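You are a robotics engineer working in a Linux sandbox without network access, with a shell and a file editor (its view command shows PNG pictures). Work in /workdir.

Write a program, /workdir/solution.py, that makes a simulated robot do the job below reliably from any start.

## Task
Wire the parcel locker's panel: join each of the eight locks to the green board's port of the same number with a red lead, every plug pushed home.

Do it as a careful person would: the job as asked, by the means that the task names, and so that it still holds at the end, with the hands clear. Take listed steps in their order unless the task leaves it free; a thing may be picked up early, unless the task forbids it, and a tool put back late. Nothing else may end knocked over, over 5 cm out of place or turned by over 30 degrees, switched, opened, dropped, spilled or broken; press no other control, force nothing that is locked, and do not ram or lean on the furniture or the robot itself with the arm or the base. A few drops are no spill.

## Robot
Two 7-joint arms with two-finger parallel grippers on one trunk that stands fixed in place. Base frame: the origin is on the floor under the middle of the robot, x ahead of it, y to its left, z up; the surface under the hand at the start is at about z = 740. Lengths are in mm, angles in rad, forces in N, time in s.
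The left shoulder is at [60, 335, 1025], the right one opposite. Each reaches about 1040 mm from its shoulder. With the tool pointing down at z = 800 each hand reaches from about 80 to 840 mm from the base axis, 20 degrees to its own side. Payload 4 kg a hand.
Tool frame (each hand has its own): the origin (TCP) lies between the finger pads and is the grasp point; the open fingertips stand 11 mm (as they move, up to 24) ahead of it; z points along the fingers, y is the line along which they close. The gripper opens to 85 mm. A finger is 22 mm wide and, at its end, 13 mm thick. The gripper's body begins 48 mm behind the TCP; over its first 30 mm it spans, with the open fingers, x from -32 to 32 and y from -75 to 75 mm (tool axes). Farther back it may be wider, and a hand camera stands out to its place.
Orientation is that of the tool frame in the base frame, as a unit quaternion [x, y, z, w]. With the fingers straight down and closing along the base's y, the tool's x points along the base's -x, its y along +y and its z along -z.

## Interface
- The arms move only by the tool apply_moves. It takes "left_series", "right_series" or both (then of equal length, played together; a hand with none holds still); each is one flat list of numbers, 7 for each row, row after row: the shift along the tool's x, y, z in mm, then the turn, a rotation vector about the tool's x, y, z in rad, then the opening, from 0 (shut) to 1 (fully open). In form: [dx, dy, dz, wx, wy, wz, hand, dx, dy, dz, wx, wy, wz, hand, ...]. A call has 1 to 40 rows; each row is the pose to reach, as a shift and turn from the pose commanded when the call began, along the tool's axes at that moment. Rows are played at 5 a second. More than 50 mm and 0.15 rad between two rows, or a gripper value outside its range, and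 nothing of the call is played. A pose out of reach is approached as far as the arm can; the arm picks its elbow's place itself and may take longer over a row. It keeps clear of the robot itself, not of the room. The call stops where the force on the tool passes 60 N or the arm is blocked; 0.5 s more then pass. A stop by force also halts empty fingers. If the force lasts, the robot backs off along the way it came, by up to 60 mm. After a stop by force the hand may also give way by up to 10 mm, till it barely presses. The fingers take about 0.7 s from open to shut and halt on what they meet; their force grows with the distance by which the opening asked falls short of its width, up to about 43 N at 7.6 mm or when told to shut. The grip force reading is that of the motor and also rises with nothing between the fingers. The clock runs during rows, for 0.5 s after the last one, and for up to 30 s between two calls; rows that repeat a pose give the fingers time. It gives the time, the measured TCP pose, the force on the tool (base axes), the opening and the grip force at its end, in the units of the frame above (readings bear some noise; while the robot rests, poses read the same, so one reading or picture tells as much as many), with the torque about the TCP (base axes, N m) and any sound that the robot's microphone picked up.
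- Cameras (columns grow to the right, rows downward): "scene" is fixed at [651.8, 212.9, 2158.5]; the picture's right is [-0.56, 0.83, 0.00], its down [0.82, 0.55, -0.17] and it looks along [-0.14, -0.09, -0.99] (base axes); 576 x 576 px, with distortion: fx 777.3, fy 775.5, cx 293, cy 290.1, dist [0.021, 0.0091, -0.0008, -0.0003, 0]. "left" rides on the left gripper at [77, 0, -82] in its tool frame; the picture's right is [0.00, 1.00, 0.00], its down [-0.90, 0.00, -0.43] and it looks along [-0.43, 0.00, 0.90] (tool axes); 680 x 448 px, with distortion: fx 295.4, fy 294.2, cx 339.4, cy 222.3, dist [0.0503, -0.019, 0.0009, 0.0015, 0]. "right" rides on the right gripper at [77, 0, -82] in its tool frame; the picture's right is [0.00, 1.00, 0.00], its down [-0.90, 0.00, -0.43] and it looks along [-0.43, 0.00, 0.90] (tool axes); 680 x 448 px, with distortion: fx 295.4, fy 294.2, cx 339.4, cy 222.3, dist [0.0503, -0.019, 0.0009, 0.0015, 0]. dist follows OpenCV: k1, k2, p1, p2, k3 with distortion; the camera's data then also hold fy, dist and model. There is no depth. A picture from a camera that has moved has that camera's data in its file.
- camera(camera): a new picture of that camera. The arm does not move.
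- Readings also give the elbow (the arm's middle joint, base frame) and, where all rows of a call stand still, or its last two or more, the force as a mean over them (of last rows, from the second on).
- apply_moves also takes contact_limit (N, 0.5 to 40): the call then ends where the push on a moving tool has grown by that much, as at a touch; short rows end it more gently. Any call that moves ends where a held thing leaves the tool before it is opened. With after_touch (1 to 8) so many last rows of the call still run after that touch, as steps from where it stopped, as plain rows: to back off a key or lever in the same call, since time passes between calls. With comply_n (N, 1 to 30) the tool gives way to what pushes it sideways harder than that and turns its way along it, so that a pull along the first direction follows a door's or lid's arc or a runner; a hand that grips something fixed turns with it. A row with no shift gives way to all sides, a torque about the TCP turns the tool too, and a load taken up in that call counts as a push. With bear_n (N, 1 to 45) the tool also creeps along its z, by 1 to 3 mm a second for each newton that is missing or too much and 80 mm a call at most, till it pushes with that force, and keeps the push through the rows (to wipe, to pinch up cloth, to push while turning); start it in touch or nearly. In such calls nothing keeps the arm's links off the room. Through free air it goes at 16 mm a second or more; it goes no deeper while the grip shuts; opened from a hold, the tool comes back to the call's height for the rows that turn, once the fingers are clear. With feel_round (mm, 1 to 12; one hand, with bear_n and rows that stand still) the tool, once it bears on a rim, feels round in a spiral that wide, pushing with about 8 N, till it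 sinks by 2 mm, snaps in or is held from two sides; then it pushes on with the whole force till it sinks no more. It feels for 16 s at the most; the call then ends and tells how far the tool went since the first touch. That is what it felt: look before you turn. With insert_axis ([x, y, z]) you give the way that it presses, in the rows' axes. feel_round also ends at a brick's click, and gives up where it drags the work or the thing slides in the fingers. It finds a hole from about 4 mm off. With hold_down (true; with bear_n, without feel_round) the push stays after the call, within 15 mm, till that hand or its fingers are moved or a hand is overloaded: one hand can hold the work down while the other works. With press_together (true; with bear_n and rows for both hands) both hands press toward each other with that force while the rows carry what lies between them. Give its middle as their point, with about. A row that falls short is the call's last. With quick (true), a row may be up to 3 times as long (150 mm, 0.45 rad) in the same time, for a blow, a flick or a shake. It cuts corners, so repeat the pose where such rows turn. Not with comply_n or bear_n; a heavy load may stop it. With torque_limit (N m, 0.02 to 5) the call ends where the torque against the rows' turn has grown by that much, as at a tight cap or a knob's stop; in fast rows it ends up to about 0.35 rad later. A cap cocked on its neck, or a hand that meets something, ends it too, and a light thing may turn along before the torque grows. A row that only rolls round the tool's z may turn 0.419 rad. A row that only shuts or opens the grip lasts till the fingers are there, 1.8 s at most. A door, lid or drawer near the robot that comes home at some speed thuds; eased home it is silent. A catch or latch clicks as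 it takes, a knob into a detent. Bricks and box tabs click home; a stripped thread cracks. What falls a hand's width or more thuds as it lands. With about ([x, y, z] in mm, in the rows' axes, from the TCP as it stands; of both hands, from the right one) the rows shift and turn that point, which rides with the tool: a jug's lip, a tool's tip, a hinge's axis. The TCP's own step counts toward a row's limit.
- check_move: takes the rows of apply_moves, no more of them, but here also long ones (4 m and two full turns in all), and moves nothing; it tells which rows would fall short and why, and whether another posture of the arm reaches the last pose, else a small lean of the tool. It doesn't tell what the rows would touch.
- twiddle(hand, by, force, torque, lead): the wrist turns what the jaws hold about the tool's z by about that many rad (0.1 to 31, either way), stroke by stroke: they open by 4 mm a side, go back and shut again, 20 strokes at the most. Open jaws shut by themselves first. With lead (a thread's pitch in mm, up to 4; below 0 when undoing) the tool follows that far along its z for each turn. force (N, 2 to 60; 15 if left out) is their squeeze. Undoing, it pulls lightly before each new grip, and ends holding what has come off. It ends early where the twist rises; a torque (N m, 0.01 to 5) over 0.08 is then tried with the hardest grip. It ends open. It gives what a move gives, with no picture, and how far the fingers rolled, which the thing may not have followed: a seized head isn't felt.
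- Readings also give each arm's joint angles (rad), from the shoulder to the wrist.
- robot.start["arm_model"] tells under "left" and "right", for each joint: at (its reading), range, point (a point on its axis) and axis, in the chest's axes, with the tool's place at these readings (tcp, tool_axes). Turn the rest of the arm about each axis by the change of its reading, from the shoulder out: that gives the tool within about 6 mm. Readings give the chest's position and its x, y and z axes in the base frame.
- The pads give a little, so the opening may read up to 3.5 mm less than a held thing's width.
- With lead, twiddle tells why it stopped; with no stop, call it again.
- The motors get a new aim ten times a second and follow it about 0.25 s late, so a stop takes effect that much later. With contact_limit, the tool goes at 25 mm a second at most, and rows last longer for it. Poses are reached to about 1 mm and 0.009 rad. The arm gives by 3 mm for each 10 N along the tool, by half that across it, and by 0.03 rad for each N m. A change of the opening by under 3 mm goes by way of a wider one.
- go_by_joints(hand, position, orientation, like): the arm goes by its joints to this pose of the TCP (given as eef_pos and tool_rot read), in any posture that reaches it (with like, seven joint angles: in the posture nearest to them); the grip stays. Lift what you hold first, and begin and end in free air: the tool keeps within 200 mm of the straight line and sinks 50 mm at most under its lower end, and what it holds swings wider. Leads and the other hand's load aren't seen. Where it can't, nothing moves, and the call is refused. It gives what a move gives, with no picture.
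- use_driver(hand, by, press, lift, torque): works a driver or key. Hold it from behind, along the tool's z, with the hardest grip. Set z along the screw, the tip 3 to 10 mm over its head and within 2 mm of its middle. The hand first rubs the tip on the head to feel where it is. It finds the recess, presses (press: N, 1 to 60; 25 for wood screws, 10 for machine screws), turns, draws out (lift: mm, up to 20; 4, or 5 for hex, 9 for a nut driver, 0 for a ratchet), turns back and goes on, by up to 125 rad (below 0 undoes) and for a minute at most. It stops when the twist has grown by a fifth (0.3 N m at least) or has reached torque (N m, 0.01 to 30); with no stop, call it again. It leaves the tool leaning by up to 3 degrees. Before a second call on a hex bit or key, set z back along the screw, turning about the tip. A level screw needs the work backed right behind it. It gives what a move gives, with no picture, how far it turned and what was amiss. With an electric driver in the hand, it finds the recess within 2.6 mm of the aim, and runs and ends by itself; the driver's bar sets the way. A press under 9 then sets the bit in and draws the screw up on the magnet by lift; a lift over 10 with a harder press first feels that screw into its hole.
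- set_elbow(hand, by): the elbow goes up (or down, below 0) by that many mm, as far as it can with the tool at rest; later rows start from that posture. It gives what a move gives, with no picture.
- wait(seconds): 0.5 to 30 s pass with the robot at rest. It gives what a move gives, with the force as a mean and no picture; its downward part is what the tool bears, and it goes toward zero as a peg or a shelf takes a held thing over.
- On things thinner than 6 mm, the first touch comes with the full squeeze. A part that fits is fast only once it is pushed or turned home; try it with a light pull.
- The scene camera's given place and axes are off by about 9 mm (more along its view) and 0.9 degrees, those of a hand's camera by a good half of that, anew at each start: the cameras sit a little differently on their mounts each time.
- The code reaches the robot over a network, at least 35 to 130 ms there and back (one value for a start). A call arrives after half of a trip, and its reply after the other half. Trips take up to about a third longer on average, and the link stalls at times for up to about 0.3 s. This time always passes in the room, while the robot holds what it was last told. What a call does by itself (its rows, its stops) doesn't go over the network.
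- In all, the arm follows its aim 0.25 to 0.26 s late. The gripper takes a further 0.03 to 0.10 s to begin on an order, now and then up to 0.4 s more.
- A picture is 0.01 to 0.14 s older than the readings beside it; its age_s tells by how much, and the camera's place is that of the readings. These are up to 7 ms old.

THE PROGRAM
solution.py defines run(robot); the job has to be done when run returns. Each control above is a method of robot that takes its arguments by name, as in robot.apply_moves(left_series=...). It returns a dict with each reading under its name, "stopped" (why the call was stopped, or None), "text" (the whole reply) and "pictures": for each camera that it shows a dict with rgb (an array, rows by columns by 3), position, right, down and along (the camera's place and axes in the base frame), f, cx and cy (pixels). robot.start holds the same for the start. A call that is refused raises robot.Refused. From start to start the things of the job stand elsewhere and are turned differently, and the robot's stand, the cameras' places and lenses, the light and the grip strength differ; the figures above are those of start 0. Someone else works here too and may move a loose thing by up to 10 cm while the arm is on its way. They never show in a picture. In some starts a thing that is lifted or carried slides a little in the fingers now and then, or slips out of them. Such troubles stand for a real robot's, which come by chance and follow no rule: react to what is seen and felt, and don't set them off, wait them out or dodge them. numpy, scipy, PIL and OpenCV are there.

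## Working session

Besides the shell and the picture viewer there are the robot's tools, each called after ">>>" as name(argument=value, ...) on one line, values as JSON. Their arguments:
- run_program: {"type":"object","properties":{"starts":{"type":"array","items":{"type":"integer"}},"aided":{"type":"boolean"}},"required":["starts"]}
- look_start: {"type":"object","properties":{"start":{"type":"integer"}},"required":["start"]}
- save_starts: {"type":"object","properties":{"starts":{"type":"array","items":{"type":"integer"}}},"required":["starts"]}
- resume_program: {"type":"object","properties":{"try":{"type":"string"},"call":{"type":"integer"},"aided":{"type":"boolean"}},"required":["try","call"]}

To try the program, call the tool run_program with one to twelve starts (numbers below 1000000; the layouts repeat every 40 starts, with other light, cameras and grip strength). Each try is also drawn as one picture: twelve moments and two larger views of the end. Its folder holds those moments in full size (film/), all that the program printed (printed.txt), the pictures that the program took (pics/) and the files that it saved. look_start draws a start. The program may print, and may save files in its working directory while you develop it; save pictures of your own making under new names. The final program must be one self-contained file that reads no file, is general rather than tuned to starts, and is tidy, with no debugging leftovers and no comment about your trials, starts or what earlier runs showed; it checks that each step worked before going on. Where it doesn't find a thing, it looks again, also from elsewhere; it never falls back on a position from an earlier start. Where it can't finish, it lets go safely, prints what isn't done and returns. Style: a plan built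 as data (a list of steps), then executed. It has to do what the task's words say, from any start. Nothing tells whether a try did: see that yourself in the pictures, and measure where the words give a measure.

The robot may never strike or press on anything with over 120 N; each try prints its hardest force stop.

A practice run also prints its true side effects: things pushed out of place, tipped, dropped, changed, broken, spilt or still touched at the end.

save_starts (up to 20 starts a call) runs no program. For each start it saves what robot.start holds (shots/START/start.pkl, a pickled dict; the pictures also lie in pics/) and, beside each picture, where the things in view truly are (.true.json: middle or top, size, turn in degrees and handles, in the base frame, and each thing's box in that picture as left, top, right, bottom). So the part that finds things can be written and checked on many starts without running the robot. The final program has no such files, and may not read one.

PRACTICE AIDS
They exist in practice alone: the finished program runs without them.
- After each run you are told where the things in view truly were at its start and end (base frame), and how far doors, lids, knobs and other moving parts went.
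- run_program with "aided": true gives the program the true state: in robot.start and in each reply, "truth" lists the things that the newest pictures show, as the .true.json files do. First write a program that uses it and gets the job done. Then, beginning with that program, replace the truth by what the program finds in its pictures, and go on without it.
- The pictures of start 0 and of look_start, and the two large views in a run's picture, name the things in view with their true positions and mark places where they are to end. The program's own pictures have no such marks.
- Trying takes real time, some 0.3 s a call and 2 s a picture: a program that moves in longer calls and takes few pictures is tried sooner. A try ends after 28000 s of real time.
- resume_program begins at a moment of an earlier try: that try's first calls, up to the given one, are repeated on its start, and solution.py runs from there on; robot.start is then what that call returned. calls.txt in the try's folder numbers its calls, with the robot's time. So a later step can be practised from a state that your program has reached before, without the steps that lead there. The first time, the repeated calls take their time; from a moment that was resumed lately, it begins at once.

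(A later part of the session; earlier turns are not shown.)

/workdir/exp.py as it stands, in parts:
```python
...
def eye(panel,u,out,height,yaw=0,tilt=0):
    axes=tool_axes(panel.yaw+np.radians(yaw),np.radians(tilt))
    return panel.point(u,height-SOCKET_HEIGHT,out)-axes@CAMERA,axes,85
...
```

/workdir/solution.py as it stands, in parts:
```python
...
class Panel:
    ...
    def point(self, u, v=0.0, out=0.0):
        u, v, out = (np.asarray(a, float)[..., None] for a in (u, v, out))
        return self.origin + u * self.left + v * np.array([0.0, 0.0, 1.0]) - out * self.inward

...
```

View /workdir/v/a.png

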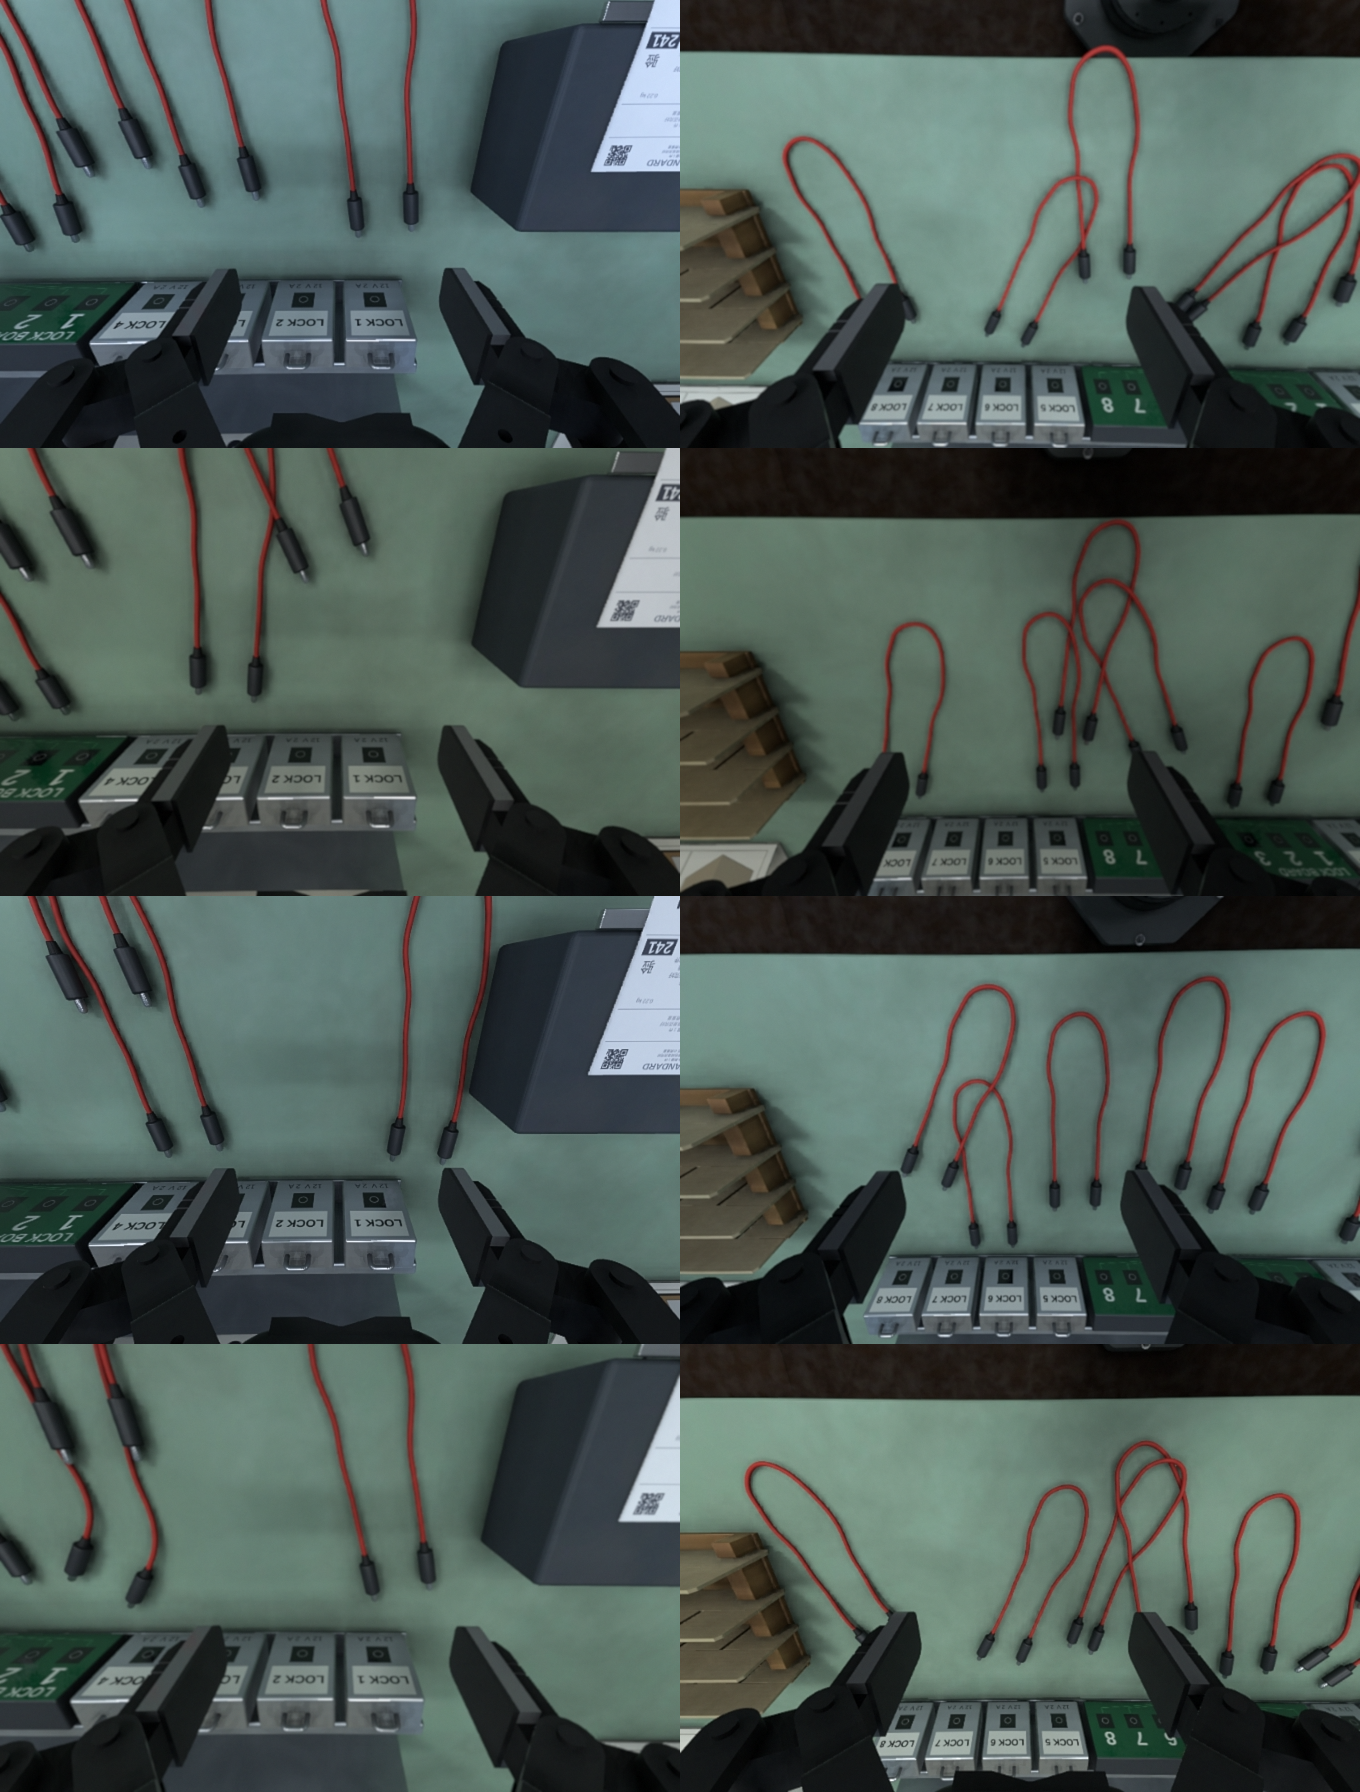

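```bash
cd /workdir; cp -r src src_old; cat > src/a_geom.py <<'EOF'
"""Wires the parcel locker's panel: one red lead from each lock to the port of the same number.

Lengths are in mm. Once the panel is found, places are given in the bench frame: its origin lies on the
table under the middle of the socket row, x points into the sockets, y to the left and z up.
"""
from collections import namedtuple
from functools import lru_cache

import cv2
import numpy as np
from scipy import fft, ndimage, optimize
from scipy.spatial import cKDTree
from scipy.spatial.transform import Rotation

HANDS = ("left", "right")
SIDE = {"left": 1.0, "right": -1.0}
X, Y, Z = np.eye(3)
TABLE_Z = 740.0
FULL_OPENING = 85.0

# The panel's face: where the sockets are along y, and their height over the table.
PORT_Y = {n: 119.0 - 34.0 * (n - 1) for n in range(1, 9)}
LOCK_Y = {1: 361.0, 2: 299.0, 3: 237.0, 4: 175.0, 5: -175.0, 6: -237.0, 7: -299.0, 8: -361.0}
SOCKET_Y = {**{("port", n): y for n, y in PORT_Y.items()}, **{("lock", n): y for n, y in LOCK_Y.items()}}
SOCKET_Z = 36.0
RING_RADIUS = 3.7

# A plug, along its axis from its middle: the cable's start, the body's ends and the pin's tip.
TAIL, BODY, TIP = -22.5, 14.0, 23.5
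PLUG_RADIUS = 6.0


# ---------------------------------------------------------------- geometry

def unit(v):
    v = np.asarray(v, float)
    return v / np.linalg.norm(v, axis=-1, keepdims=True)


def wrap(angle):
    return (angle + np.pi) % (2 * np.pi) - np.pi


def direction(yaw, pitch=0.0):
    yaw, pitch = np.broadcast_arrays(yaw, pitch)
    return np.stack([np.cos(yaw) * np.cos(pitch), np.sin(yaw) * np.cos(pitch), np.sin(pitch)], -1)


def tool_axes(yaw, tilt):
    """Fingers down and leaning by `tilt` towards the heading `yaw`, with the camera behind them."""
    return Rotation.from_euler("ZY", [yaw, -tilt]).as_matrix() @ np.diag([-1.0, 1.0, -1.0])


def box_corners(*spans):
    return np.stack(np.meshgrid(*spans), -1).reshape(-1, 3)


class Frame:
    """An upright frame, by its origin and yaw in the base frame."""

    def __init__(self, x=0.0, y=0.0, z=0.0, yaw=0.0):
        self.values = np.array([x, y, z, yaw], float)
        self.origin, self.yaw = self.values[:3], float(yaw)
        self.axes = Rotation.from_euler("z", yaw).as_matrix()

    def to_base(self, x, y, z):
        return self.origin + np.stack(np.broadcast_arrays(x, y, z), -1) @ self.axes.T

    def shifted(self, x, y, yaw=0.0):
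        return Frame(*self.to_base(x, y, 0.0), self.yaw + yaw)

    def local(self, position, axes):
        return (np.asarray(position, float) - self.origin) @ self.axes, self.axes.T @ axes


class View:
    """An undistorted picture with its camera; `mount` corrects the camera's turn and place in its own axes."""

    def __init__(self, picture, mount=np.zeros(6), frame=Frame()):
        self.matrix = np.array([[picture["f"], 0, picture["cx"]],
                                [0, picture.get("fy", picture["f"]), picture["cy"]], [0, 0, 1]], float)
        raw = np.ascontiguousarray(picture["rgb"]).astype(np.float32)
        height, width = raw.shape[:2]
        x, y = cv2.initUndistortRectifyMap(self.matrix, np.array(picture.get("dist", np.zeros(5)), float), None,
                                           self.matrix, (width, height), cv2.CV_32FC1)
        self.rgb = np.maximum(cv2.remap(raw, x, y, cv2.INTER_CUBIC, borderMode=cv2.BORDER_REPLICATE), 0)
        self.clear = ((x > 1) & (x < width - 2) & (y > 1) & (y < height - 2)).astype(np.float32)
        u, _, vt = np.linalg.svd(np.array([picture["right"], picture["down"], picture["along"]], float).T)
        self.given = frame.local(picture["position"], u @ vt)
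        self.set_mount(mount)

    def set_mount(self, mount):
        position, axes = self.given
        self.position, self.axes = position + axes @ mount[3:], axes @ Rotation.from_rotvec(mount[:3]).as_matrix()

    def project(self, points):
        c = (np.asarray(points, float) - self.position) @ (self.axes @ self.matrix.T)
        return np.clip(c[..., :2] / np.maximum(c[..., 2:], 1e-3), -3000, 3000)

    def sample(self, points, image, cubic=False):
        """An image's values at a two-dimensional array of points; zero outside it."""
        pixels = self.project(points).astype(np.float32)
        return cv2.remap(image, pixels, None, cv2.INTER_CUBIC if cubic else cv2.INTER_LINEAR)

    def level(self, image, xs, ys, z):
        """An image as it falls on an even grid at the height z, rows along x and columns along y."""
        grid = np.array([[0, xs[1] - xs[0], xs[0]], [ys[1] - ys[0], 0, ys[0]], [0, 0, z]], float)
        grid[:, 2] -= self.position
        return cv2.warpPerspective(image, self.matrix @ self.axes.T @ grid, (len(ys), len(xs)),
                                   flags=cv2.INTER_LINEAR | cv2.WARP_INVERSE_MAP)

    def hide(self, corners):
        """Marks what a convex thing with these corners covers as not seen."""
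        cv2.fillConvexPoly(self.clear, cv2.convexHull(self.project(corners).round().astype(np.int32)), 0)

    def hide_fingers(self, position, axes, opening):
        half, tip = opening / 2, finger_length(opening)
        for side in (-1, 1):
            for spans in (((-13, 13), (half - 2, half + 15), (tip - 42, tip + 2)),
                          ((-21, 21), (half - 6, half + 36), (-62, tip - 44))):
                self.hide(position + (box_corners(*spans) * [1, side, 1]) @ axes.T)
        self.hide(position + box_corners((-34, 34), (-75, 75), (-62, -48)) @ axes.T)


def finger_length(opening):
    """How far the fingertips stand ahead of the grasp point."""
    return float(np.interp(opening, [0, 13, 30, 50, 70, 85], [24.3, 24.3, 23.3, 21.0, 16.3, 11.0]))
EOF
cat > src/b_panel.py <<'EOF'


# ---------------------------------------------------------------- finding the panel

def face_pattern(y, z):
    """Rough brightness and greenness of the panel's face at a grid of places."""
    grey, green = np.full(y.shape, 0.15, np.float32), np.zeros(y.shape, np.float32)

    def box(middle, half, low, high):
        return (abs(y - middle) < half) & (z - SOCKET_Z > low) & (z - SOCKET_Z < high)

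    board = box(0, 139, -27, 42)
    grey[board], green[board] = 0.25, 1.0
    for middle in PORT_Y.values():
        grey[box(middle, 5, 14, 29)], green[box(middle, 5, 14, 29)] = 0.6, 0.4
    for middle in LOCK_Y.values():
        grey[box(middle, 26.5, -27, 44)] = 0.6
        grey[box(middle, 22, 14, 40)] = 0.9
    for middle in SOCKET_Y.values():
        grey[box(middle, 9, -9, 9)], green[box(middle, 9, -9, 9)] = 0.15, 0.1
    return np.dstack([grey, green])


def face_channels(view):
    rgb = cv2.GaussianBlur(view.rgb, (0, 0), 0.8)
    green = (rgb[..., 1] - rgb[..., 0]) / (rgb[..., 1] + rgb[..., 0] + 25)
    return np.dstack([np.log(rgb.mean(2) / 100 + 0.2), green, view.clear]).astype(np.float32)


def slide_pattern(view, channels, panel, pattern, step, reach):
    """Correlation of the picture with the face's pattern, for shifts up to `reach` along the panel."""
    y = -388 - reach + step * np.arange(pattern.shape[1] + 2 * int(reach / step))
    values = view.sample(panel.to_base(0.0, *np.meshgrid(y, np.arange(12, 78, step))), channels)
    seen = (values[..., 2] > 0.99).astype(np.float32)
    ones = np.ones(pattern.shape[:2], np.float32)
    size = fft.next_fast_len(len(y), True)

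    def total(a, b):
        spectrum = (fft.rfft(a, size) * np.conj(fft.rfft(b, size))).sum(0)
        return fft.irfft(spectrum, size)[:a.shape[1] - b.shape[1] + 1].astype(float)

    count = np.maximum(total(seen, ones), 1.0)
    score = 0.0
    for c in range(2):
        a, b = values[..., c] * seen, pattern[..., c]
        sum_a, sum_b = total(a, ones), total(seen, b)
        spread = (total(a * a, ones) - sum_a ** 2 / count) * (total(seen, b * b) - sum_b ** 2 / count)
        score = score + 0.5 * (total(a, b) - sum_a * sum_b / count) / np.sqrt(np.maximum(spread, 1.0))
    return score * np.minimum(1.0, count / (0.35 * ones.size))


def search_panel(views, around, depths, yaws, step, reach):
    """The best-fitting panel among those shifted and turned from `around`, with its score."""
    pattern = face_pattern(*np.meshgrid(np.arange(-388, 388, step), np.arange(12, 78, step)))
    pattern = cv2.GaussianBlur(pattern, (0, 0), 0.7)
    channels = [face_channels(view) for view in views]
    best = (around, -1.0)
    for yaw in yaws:
        for depth in depths:
            panel = around.shifted(depth, 0.0, yaw)
            score = np.mean([slide_pattern(v, c, panel, pattern, step, reach) for v, c in zip(views, channels)], 0)
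            if score.max() > best[1]:
                best = (panel.shifted(0.0, score.argmax() * step - reach), score.max())
    return best


def find_panel(views):
    """The bench frame, searched over the whole table ahead, and how well the panel's face fits there."""
    ahead = Frame(650.0, 0.0, TABLE_Z)
    panel, _ = search_panel(views, ahead, np.arange(-240, 241, 12), np.radians(np.arange(-18, 19, 2)), 6.0, 300)
    return search_panel(views, panel, np.arange(-12, 13, 3), np.radians(np.arange(-2, 2.1, 0.5)), 3.0, 15)


def find_ring(view, image, panel, y, reach):
    """Pixel of the bright ring of the socket near y, or None. A wide search also asks for its dark square."""
    step, half = 0.25, (12.0 if reach > 4 else 6.0)
    dy, dz = np.meshgrid(*2 * [np.arange(-half, half + step / 2, step)])
    model = np.exp(-0.5 * ((np.hypot(dy, dz) - RING_RADIUS) / 0.7) ** 2) + 0.6 * (np.maximum(abs(dy), abs(dz)) > 9)
    dy, dz = np.meshgrid(*2 * [np.arange(-half - reach, half + reach + step / 2, step)])
    points = panel.to_base(0.0, y + dy, SOCKET_Z + dz)
    if view.sample(points[::8, ::8], view.clear).min() < 0.99:
        return None
    score = cv2.matchTemplate(view.sample(points, image, cubic=True), model.astype(np.float32), cv2.TM_CCOEFF_NORMED)
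    row, col = np.unravel_index(np.argmax(score), score.shape)
    if score[row, col] < 0.55 or not (0 < row < len(score) - 1 and 0 < col < len(score) - 1):
        return None

    def peak(a, b, c):
        return 0.5 * (a - c) / (a - 2 * b + c)

    dy = (col + peak(*score[row, col - 1:col + 2])) * step - reach
    dz = (row + peak(*score[row - 1:row + 2, col])) * step - reach
    return view.project(panel.to_base(0.0, y + dy, SOCKET_Z + dz))


def find_rings(view, panel, reach):
    """[(y, pixel)] of the sockets that the picture shows large enough."""
    image, found = np.log(view.rgb[..., 1] + 15), []
    for y in SOCKET_Y.values():
        corners = view.project(panel.to_base(0.0, y + np.array([0, 1, 0]), SOCKET_Z + np.array([0, 0, 1])))
        if np.linalg.svd(corners[1:] - corners[0])[1].min() > 0.6:
            pixel = find_ring(view, image, panel, y, reach)
            if pixel is not None:
                found.append((y, pixel))
    return found


def fit_mounts(sightings, panel):
    """Panel, both cameras' mounts and the median miss, from rings seen at many turns: [(hand, view, rings)]."""
    def unpack(x):
        return Frame(*x[:4]), {"left": x[4:10], "right": x[10:16]}

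    def misses(x):
        model, mounts = unpack(x)
        out = []
        for hand, view, rings in sightings:
            view.set_mount(mounts[hand])
            sockets = model.to_base(0.0, [y for y, _ in rings], SOCKET_Z)
            out.append((view.project(sockets) - [pixel for _, pixel in rings]).ravel())
        return np.concatenate(out)

    weak = np.tile([5.0] * 3 + [0.01] * 3, 2)
    fit = optimize.least_squares(lambda x: np.r_[misses(x), x[4:] * weak, 0.3 * (x[2] - TABLE_Z)],
                                 np.r_[panel.values, np.zeros(12)],
                                 loss="soft_l1", f_scale=0.3, x_scale=np.r_[1, 1, 1, 0.005, 0.025 / weak])
    return (*unpack(fit.x), float(np.median(abs(misses(fit.x)))))


def calibrate(shots, panel):
    """The exact bench frame and the cameras' mounts from [(hand, view)], or None if these don't settle them."""
    for reach in (10.0, 5.0, 2.0):
        sightings = []
        for hand, view in shots:
            near = search_panel([view], panel, np.arange(-21, 22, 3), [0.0], 3.0, 15)[0] if reach > 5 else panel
            rings = find_rings(view, near, reach)
            if rings:
                sightings.append((hand, view, rings))
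        if not sightings:
            return None
        panel, mounts, miss = fit_mounts(sightings, panel)
        for hand, view in shots:
            view.set_mount(mounts[hand])
    enough = all(sum(len(rings) > 1 for h, _, rings in sightings if h == hand) >= 3 for hand in HANDS)
    return (panel, mounts) if enough and miss < 0.35 else None
EOF
cat > devlib.py <<'EOF'
import pickle,time,glob,sys,json,os
for f in sorted(glob.glob('/workdir/src/*.py')): exec(compile(open(f).read(),f,'exec'))
np.set_printoptions(precision=2,suppress=True,linewidth=200)
def save(name,im,gain=1.0,z=1):
    im=np.clip(np.asarray(im,float)*gain,0,255).astype(np.uint8)
    if z!=1: im=cv2.resize(im,None,fx=z,fy=z,interpolation=cv2.INTER_CUBIC if z>1 else cv2.INTER_AREA)
    cv2.imwrite('/workdir/v/'+name+'.png',im[:,:,::-1] if im.ndim==3 else im)
def grid(ims,n):
    ims=list(ims); ims+= [np.zeros_like(ims[0])]*(-len(ims)%n)
    return np.vstack([np.hstack(ims[i:i+n]) for i in range(0,len(ims),n)])
def load(run):
    d=glob.glob(f'/workdir/runs/{run}')[0]
    L=[]; f=open(d+'/log.pkl','rb')
    try:
        while True:
            x=pickle.load(f); L+= x if isinstance(x,list) else [x]
    except EOFError: pass
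    return L,d
def mkview(x,F,m):
    h=x['hand']; r=x['reply']
    v=View(x['picture'],m[h],F)
    v.tool=F.local(r[h+'_eef_pos'],Rotation.from_quat(r[h+'_tool_rot']).as_matrix()); v.hand=h
    v.hide_fingers(*v.tool,r[h+'_opening']); return v
def views(run):
    L,d=load(run); pv,m=pickle.load(open(d+'/cal2.pkl','rb')); F=Frame(*pv)
    return [mkview(x,F,m) for x in L],F,L
EOF
cat > t2.py <<'EOF'
exec(open('devlib.py').read())
for run in ['007_start5','007_start6','007_start8','007_start22']:
    L,d=load(run); st=pickle.load(open(f"shots/{run.split('start')[1]}/start.pkl",'rb'))
    t=time.time(); P,s=find_panel([View(st['pictures'][h]) for h in HANDS]); t1=time.time()
    P2,m=calibrate([(x['hand'],View(x['picture'])) for x in L[:8]],P)
    old=pickle.load(open(d+'/cal.pkl','rb'))
    print(P.values,s,P2.values,old[0],m['left']*[1e3,1e3,1e3,1,1,1],old[1]['left']*[1e3,1e3,1e3,1,1,1],t1-t,time.time()-t1)
    pickle.dump((P2.values,m),open(d+'/cal2.pkl','wb'))
ims=[]
for run in ['007_start5','007_start22']:
    V,F,L=views(run)
    for v in V[12:14]:
        im=v.rgb*1.5; im[...,2]+=90*(1-v.clear); ims.append(im)
save('a',grid(ims,2))
EOF
python3 t2.py
```

```text
[ 581. -120.  740.    0.] 0.8621547901353348 [ 580.13 -119.38  739.55   -0.  ] [ 580.13 -119.37  775.57   -0.  ] [-0.4  -0.37  6.02 -0.02  3.18 -9.  ] [-0.5  -0.38  6.05 -0.02  3.19 -9.02] 3.9912631511688232 1.954164981842041
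[731.  24. 740.   0.] 0.6429964734547644 [728.9   29.86 739.86  -0.  ] [728.9   29.86 775.86  -0.  ] [ 0.23  7.12 -1.03  1.41  0.78 -3.94] [ 0.29  7.17 -1.02  1.4   0.81 -3.94] 3.53106689453125 1.8070495128631592
[ 626.   -120.    740.      0.01] 0.8258078276728567 [ 629.1  -119.84  740.3    -0.  ] [ 629.1  -119.84  776.31   -0.  ] [-3.45  5.19  1.6  -0.4   1.48 -9.17] [-3.44  5.2   1.61 -0.4   1.48 -9.17] 3.4339261054992676 1.9183144569396973
[ 725.   -120.    740.     -0.01] 0.6302227167254133 [ 730.18 -119.69  739.46   -0.  ] [ 730.19 -119.69  775.49   -0.  ] [ 4.08  6.54 -2.84 -0.08  0.98  4.51] [ 4.2   6.58 -2.87 -0.09  1.03  4.48] 3.2565481662750244 2.2725183963775635
```

View /workdir/v/a.png

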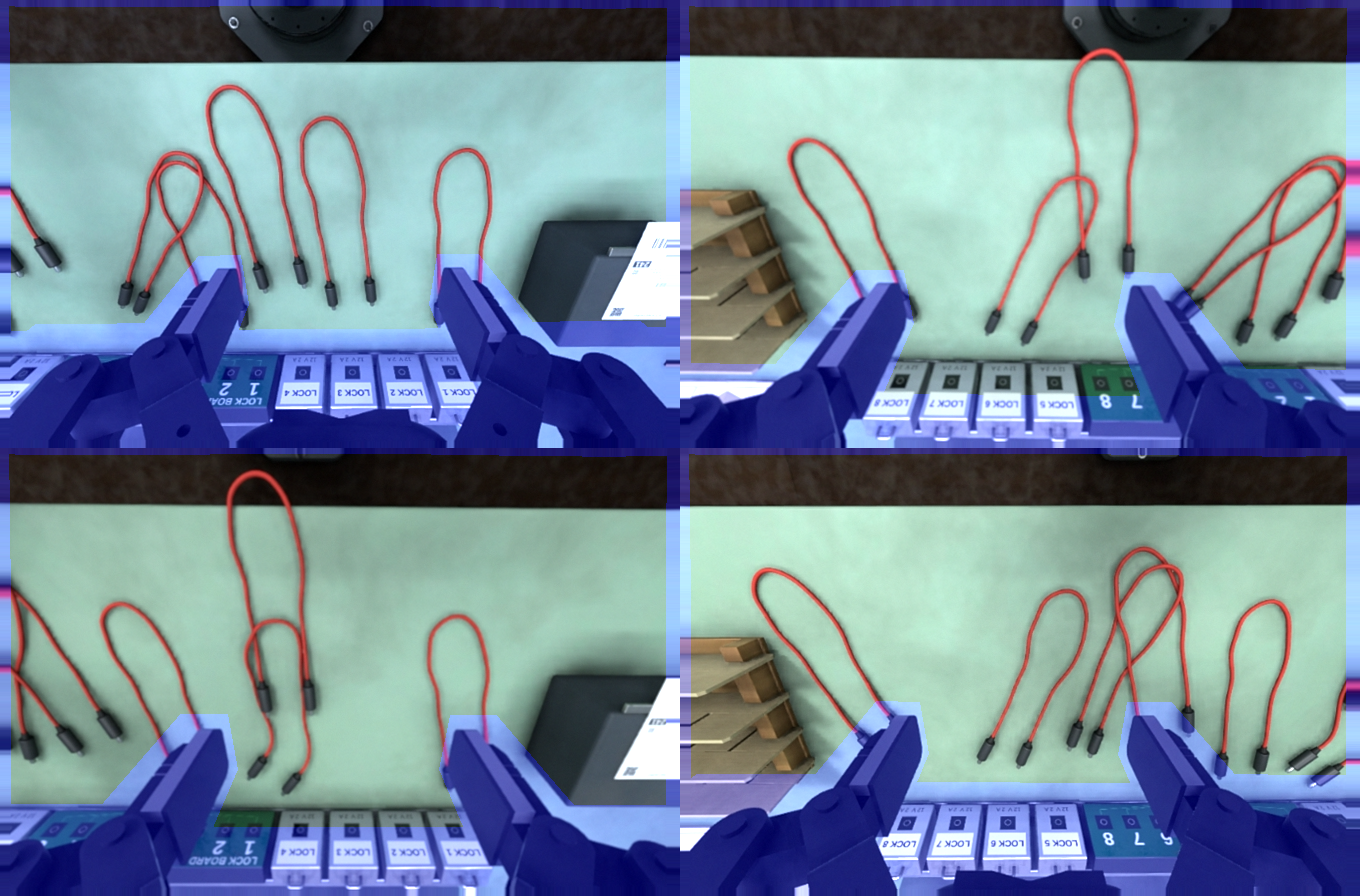

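```bash
cd /workdir; python3 - <<'EOF'
s=open('src/a_geom.py').read()
s=s.replace("""(((-13, 13), (half - 2, half + 15), (tip - 42, tip + 2)),
                          ((-21, 21), (half - 6, half + 36), (-62, tip - 44))):""","""(((-12, 12), (half - 1.5, half + 11), (tip - 42, tip + 0.5)),
                          ((-20, 20), (half - 3, half + 34), (-62, tip - 42))):""")
s=s.replace("box_corners((-34, 34), (-75, 75), (-62, -48))","box_corners((-32, 32), (-75, 75), (-62, -55))")
open('src/a_geom.py','w').write(s)
EOF
cat > src/d_plugs.py <<'EOF'


# ---------------------------------------------------------------- finding plugs

Plug = namedtuple("Plug", "middle axis")


def add_shades(view):
    """Gives the view `shades`: how red and how black each pixel is against the mat, and whether it is seen."""
    rgb = view.rgb + 4
    mat_points = box_corners(np.arange(-290, -15, 6), np.arange(-420, 421, 6), [0])[None]
    values = view.sample(mat_points, np.dstack([rgb, view.clear]))[0]
    values = values[values[:, 3] > 0.99, :3]
    values = values[values[:, 1] >= np.median(values[:, 1])]
    rgb = rgb / np.median(values, 0).astype(np.float32)
    is_mat = view.clear * (abs(np.log(rgb[..., 0] / rgb[..., 1])) < 0.09) * (rgb[..., 1] > 0.55)
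    small = cv2.resize(np.dstack([is_mat * rgb[..., 1], is_mat]), None, fx=0.125, fy=0.125, interpolation=cv2.INTER_AREA)
    small = cv2.GaussianBlur(small, (0, 0), 2.5)
    light = cv2.resize((small[..., 0] + 0.016) / (small[..., 1] + 0.02), rgb.shape[1::-1])
    red, green = rgb[..., 0] / light, rgb[..., 1] / light
    redness = np.clip((red - 1.25 * green - 0.06) / 0.55, 0, 1)
    blackness = np.clip((0.68 - np.maximum(red, green)) / 0.26, 0, 1) * (1 - redness)
    view.shades = (np.dstack([redness, blackness, np.ones_like(red)]) * view.clear[..., None]).astype(np.float32)
    return view
EOF
cat > t2.py <<'EOF'
exec(open('devlib.py').read())
ims=[]
for run in ['007_start5','007_start6','007_start8','007_start22']:
    V,F,L=views(run)
    for v in (V[8],V[13]):
        add_shades(v); s=v.shades; ims.append(np.dstack([s[...,0],s[...,1],1-s[...,2]])*255)
save('a',grid(ims,2))
EOF
python3 t2.py
```

```text
(no output)
```

View /workdir/v/a.png

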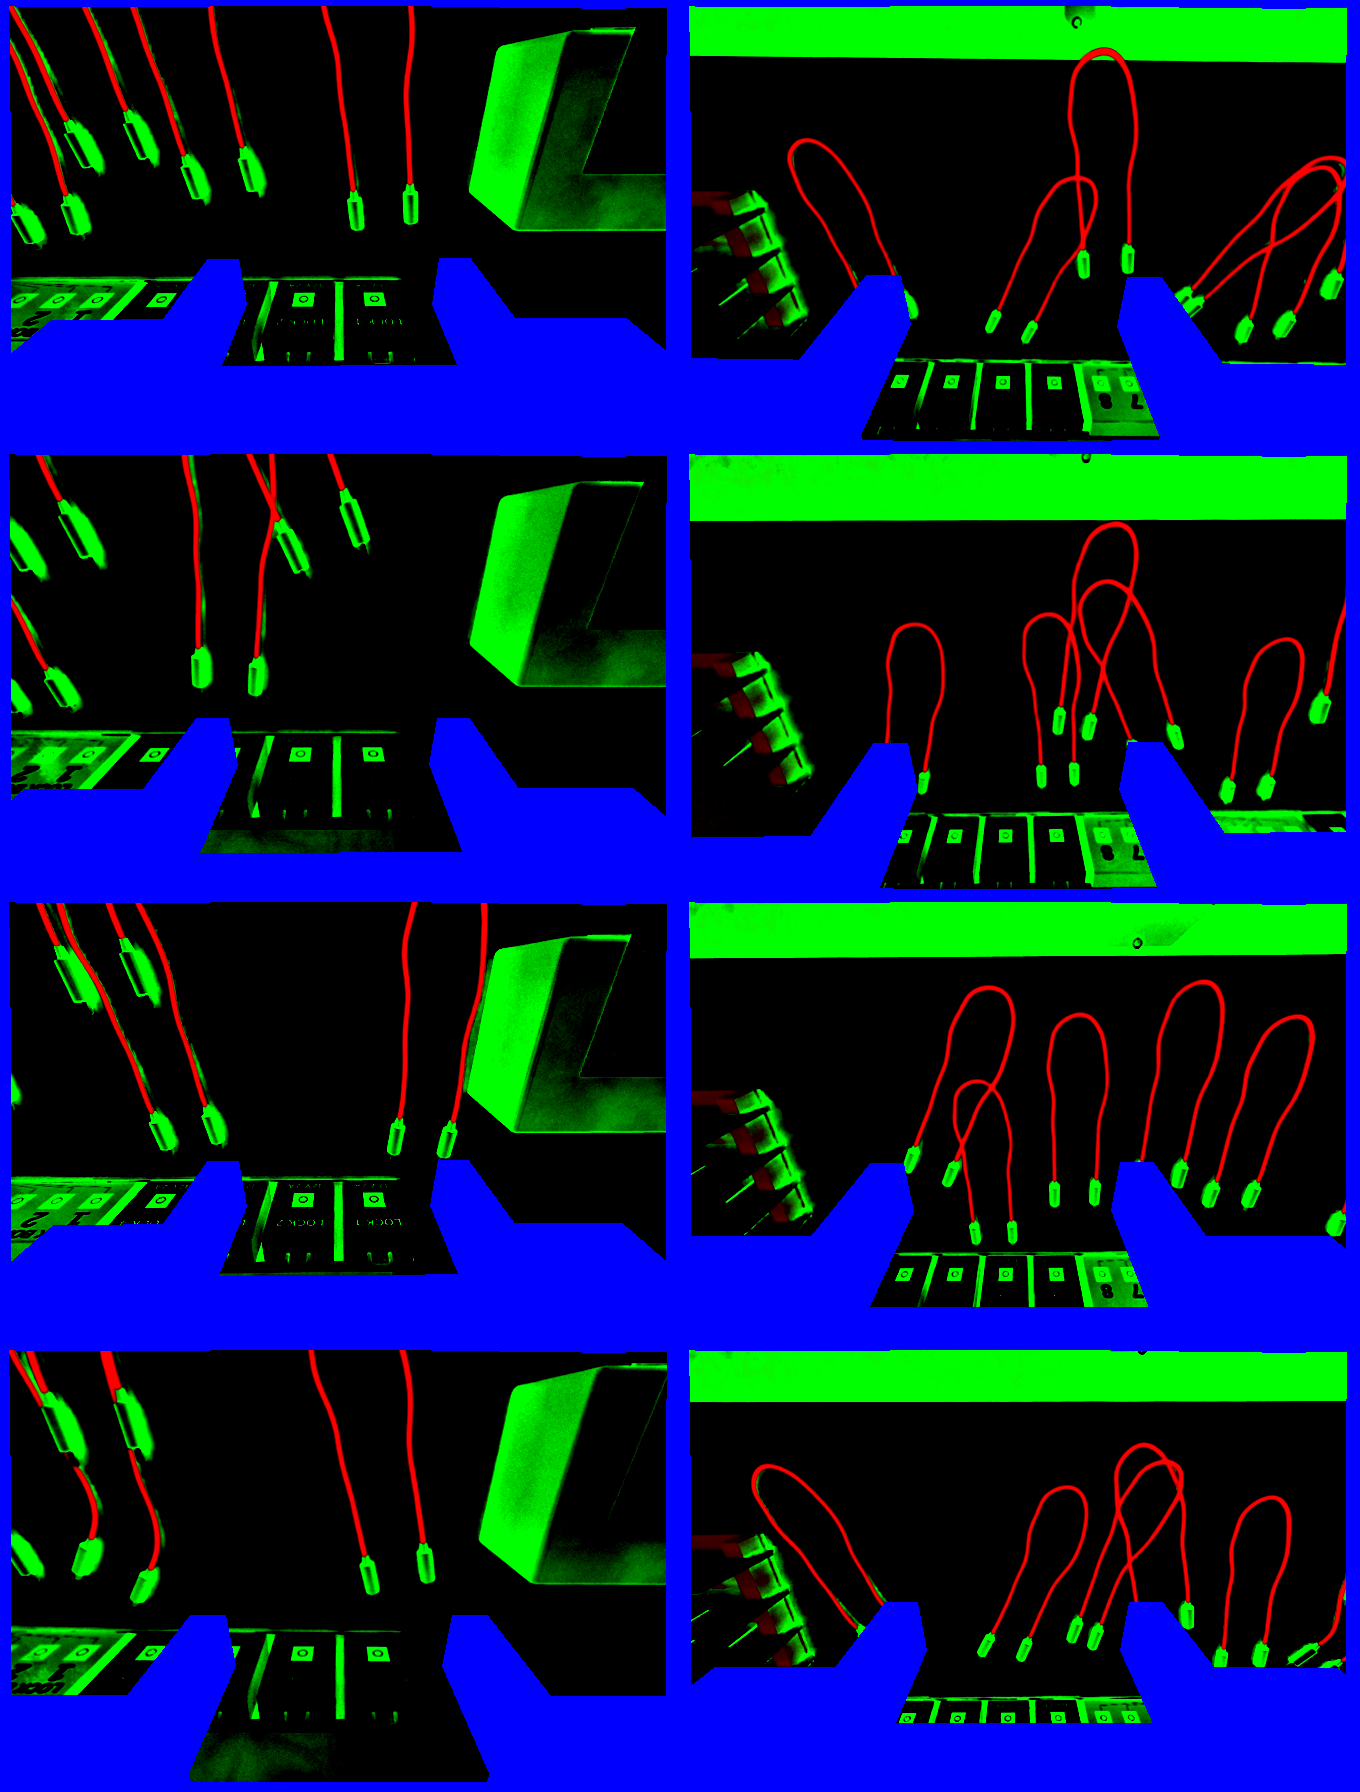

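```bash
cd /workdir; cat > t2.py <<'EOF'
exec(open('devlib.py').read())
ims=[]
for run,k,(r,c) in [('007_start5',8,(110,20)),('007_start6',8,(20,230)),('007_start8',8,(20,20)),('007_start22',8,(30,20)),('007_start5',13,(240,470)),('007_start6',13,(230,340))]:
    V,F,L=views(run); v=V[k]
    rgb=v.rgb+4
    pts=box_corners(np.arange(-290, -15, 6), np.arange(-420, 421, 6), [0])[None]
    values = v.sample(pts, np.dstack([rgb, v.clear]))[0]; values = values[values[:, 3] > 0.99, :3]; values = values[values[:, 1] >= np.median(values[:, 1])]
    mat=np.median(values,0); n=rgb/mat; print(mat)
    mg=np.log(np.minimum(n[...,0],n[...,2])/n[...,1]); rg=np.log(n[...,0]/n[...,1]); 
    cr=lambda a:a[r:r+110,c:c+130]
    g=lambda a:np.dstack([a]*3)
    ims+= [cr(v.rgb*1.8),cr(g(128+400*mg)),cr(g(128+400*rg))]
save('a',grid(ims,6),z=2.4)
EOF
python3 t2.py
```

```text
[109.36 141.11 141.01]
[100.36 120.19 105.72]
[103.42 129.83 124.37]
[107.   132.74 120.19]
[123.24 154.05 143.52]
[ 91.73 111.18  98.21]
```

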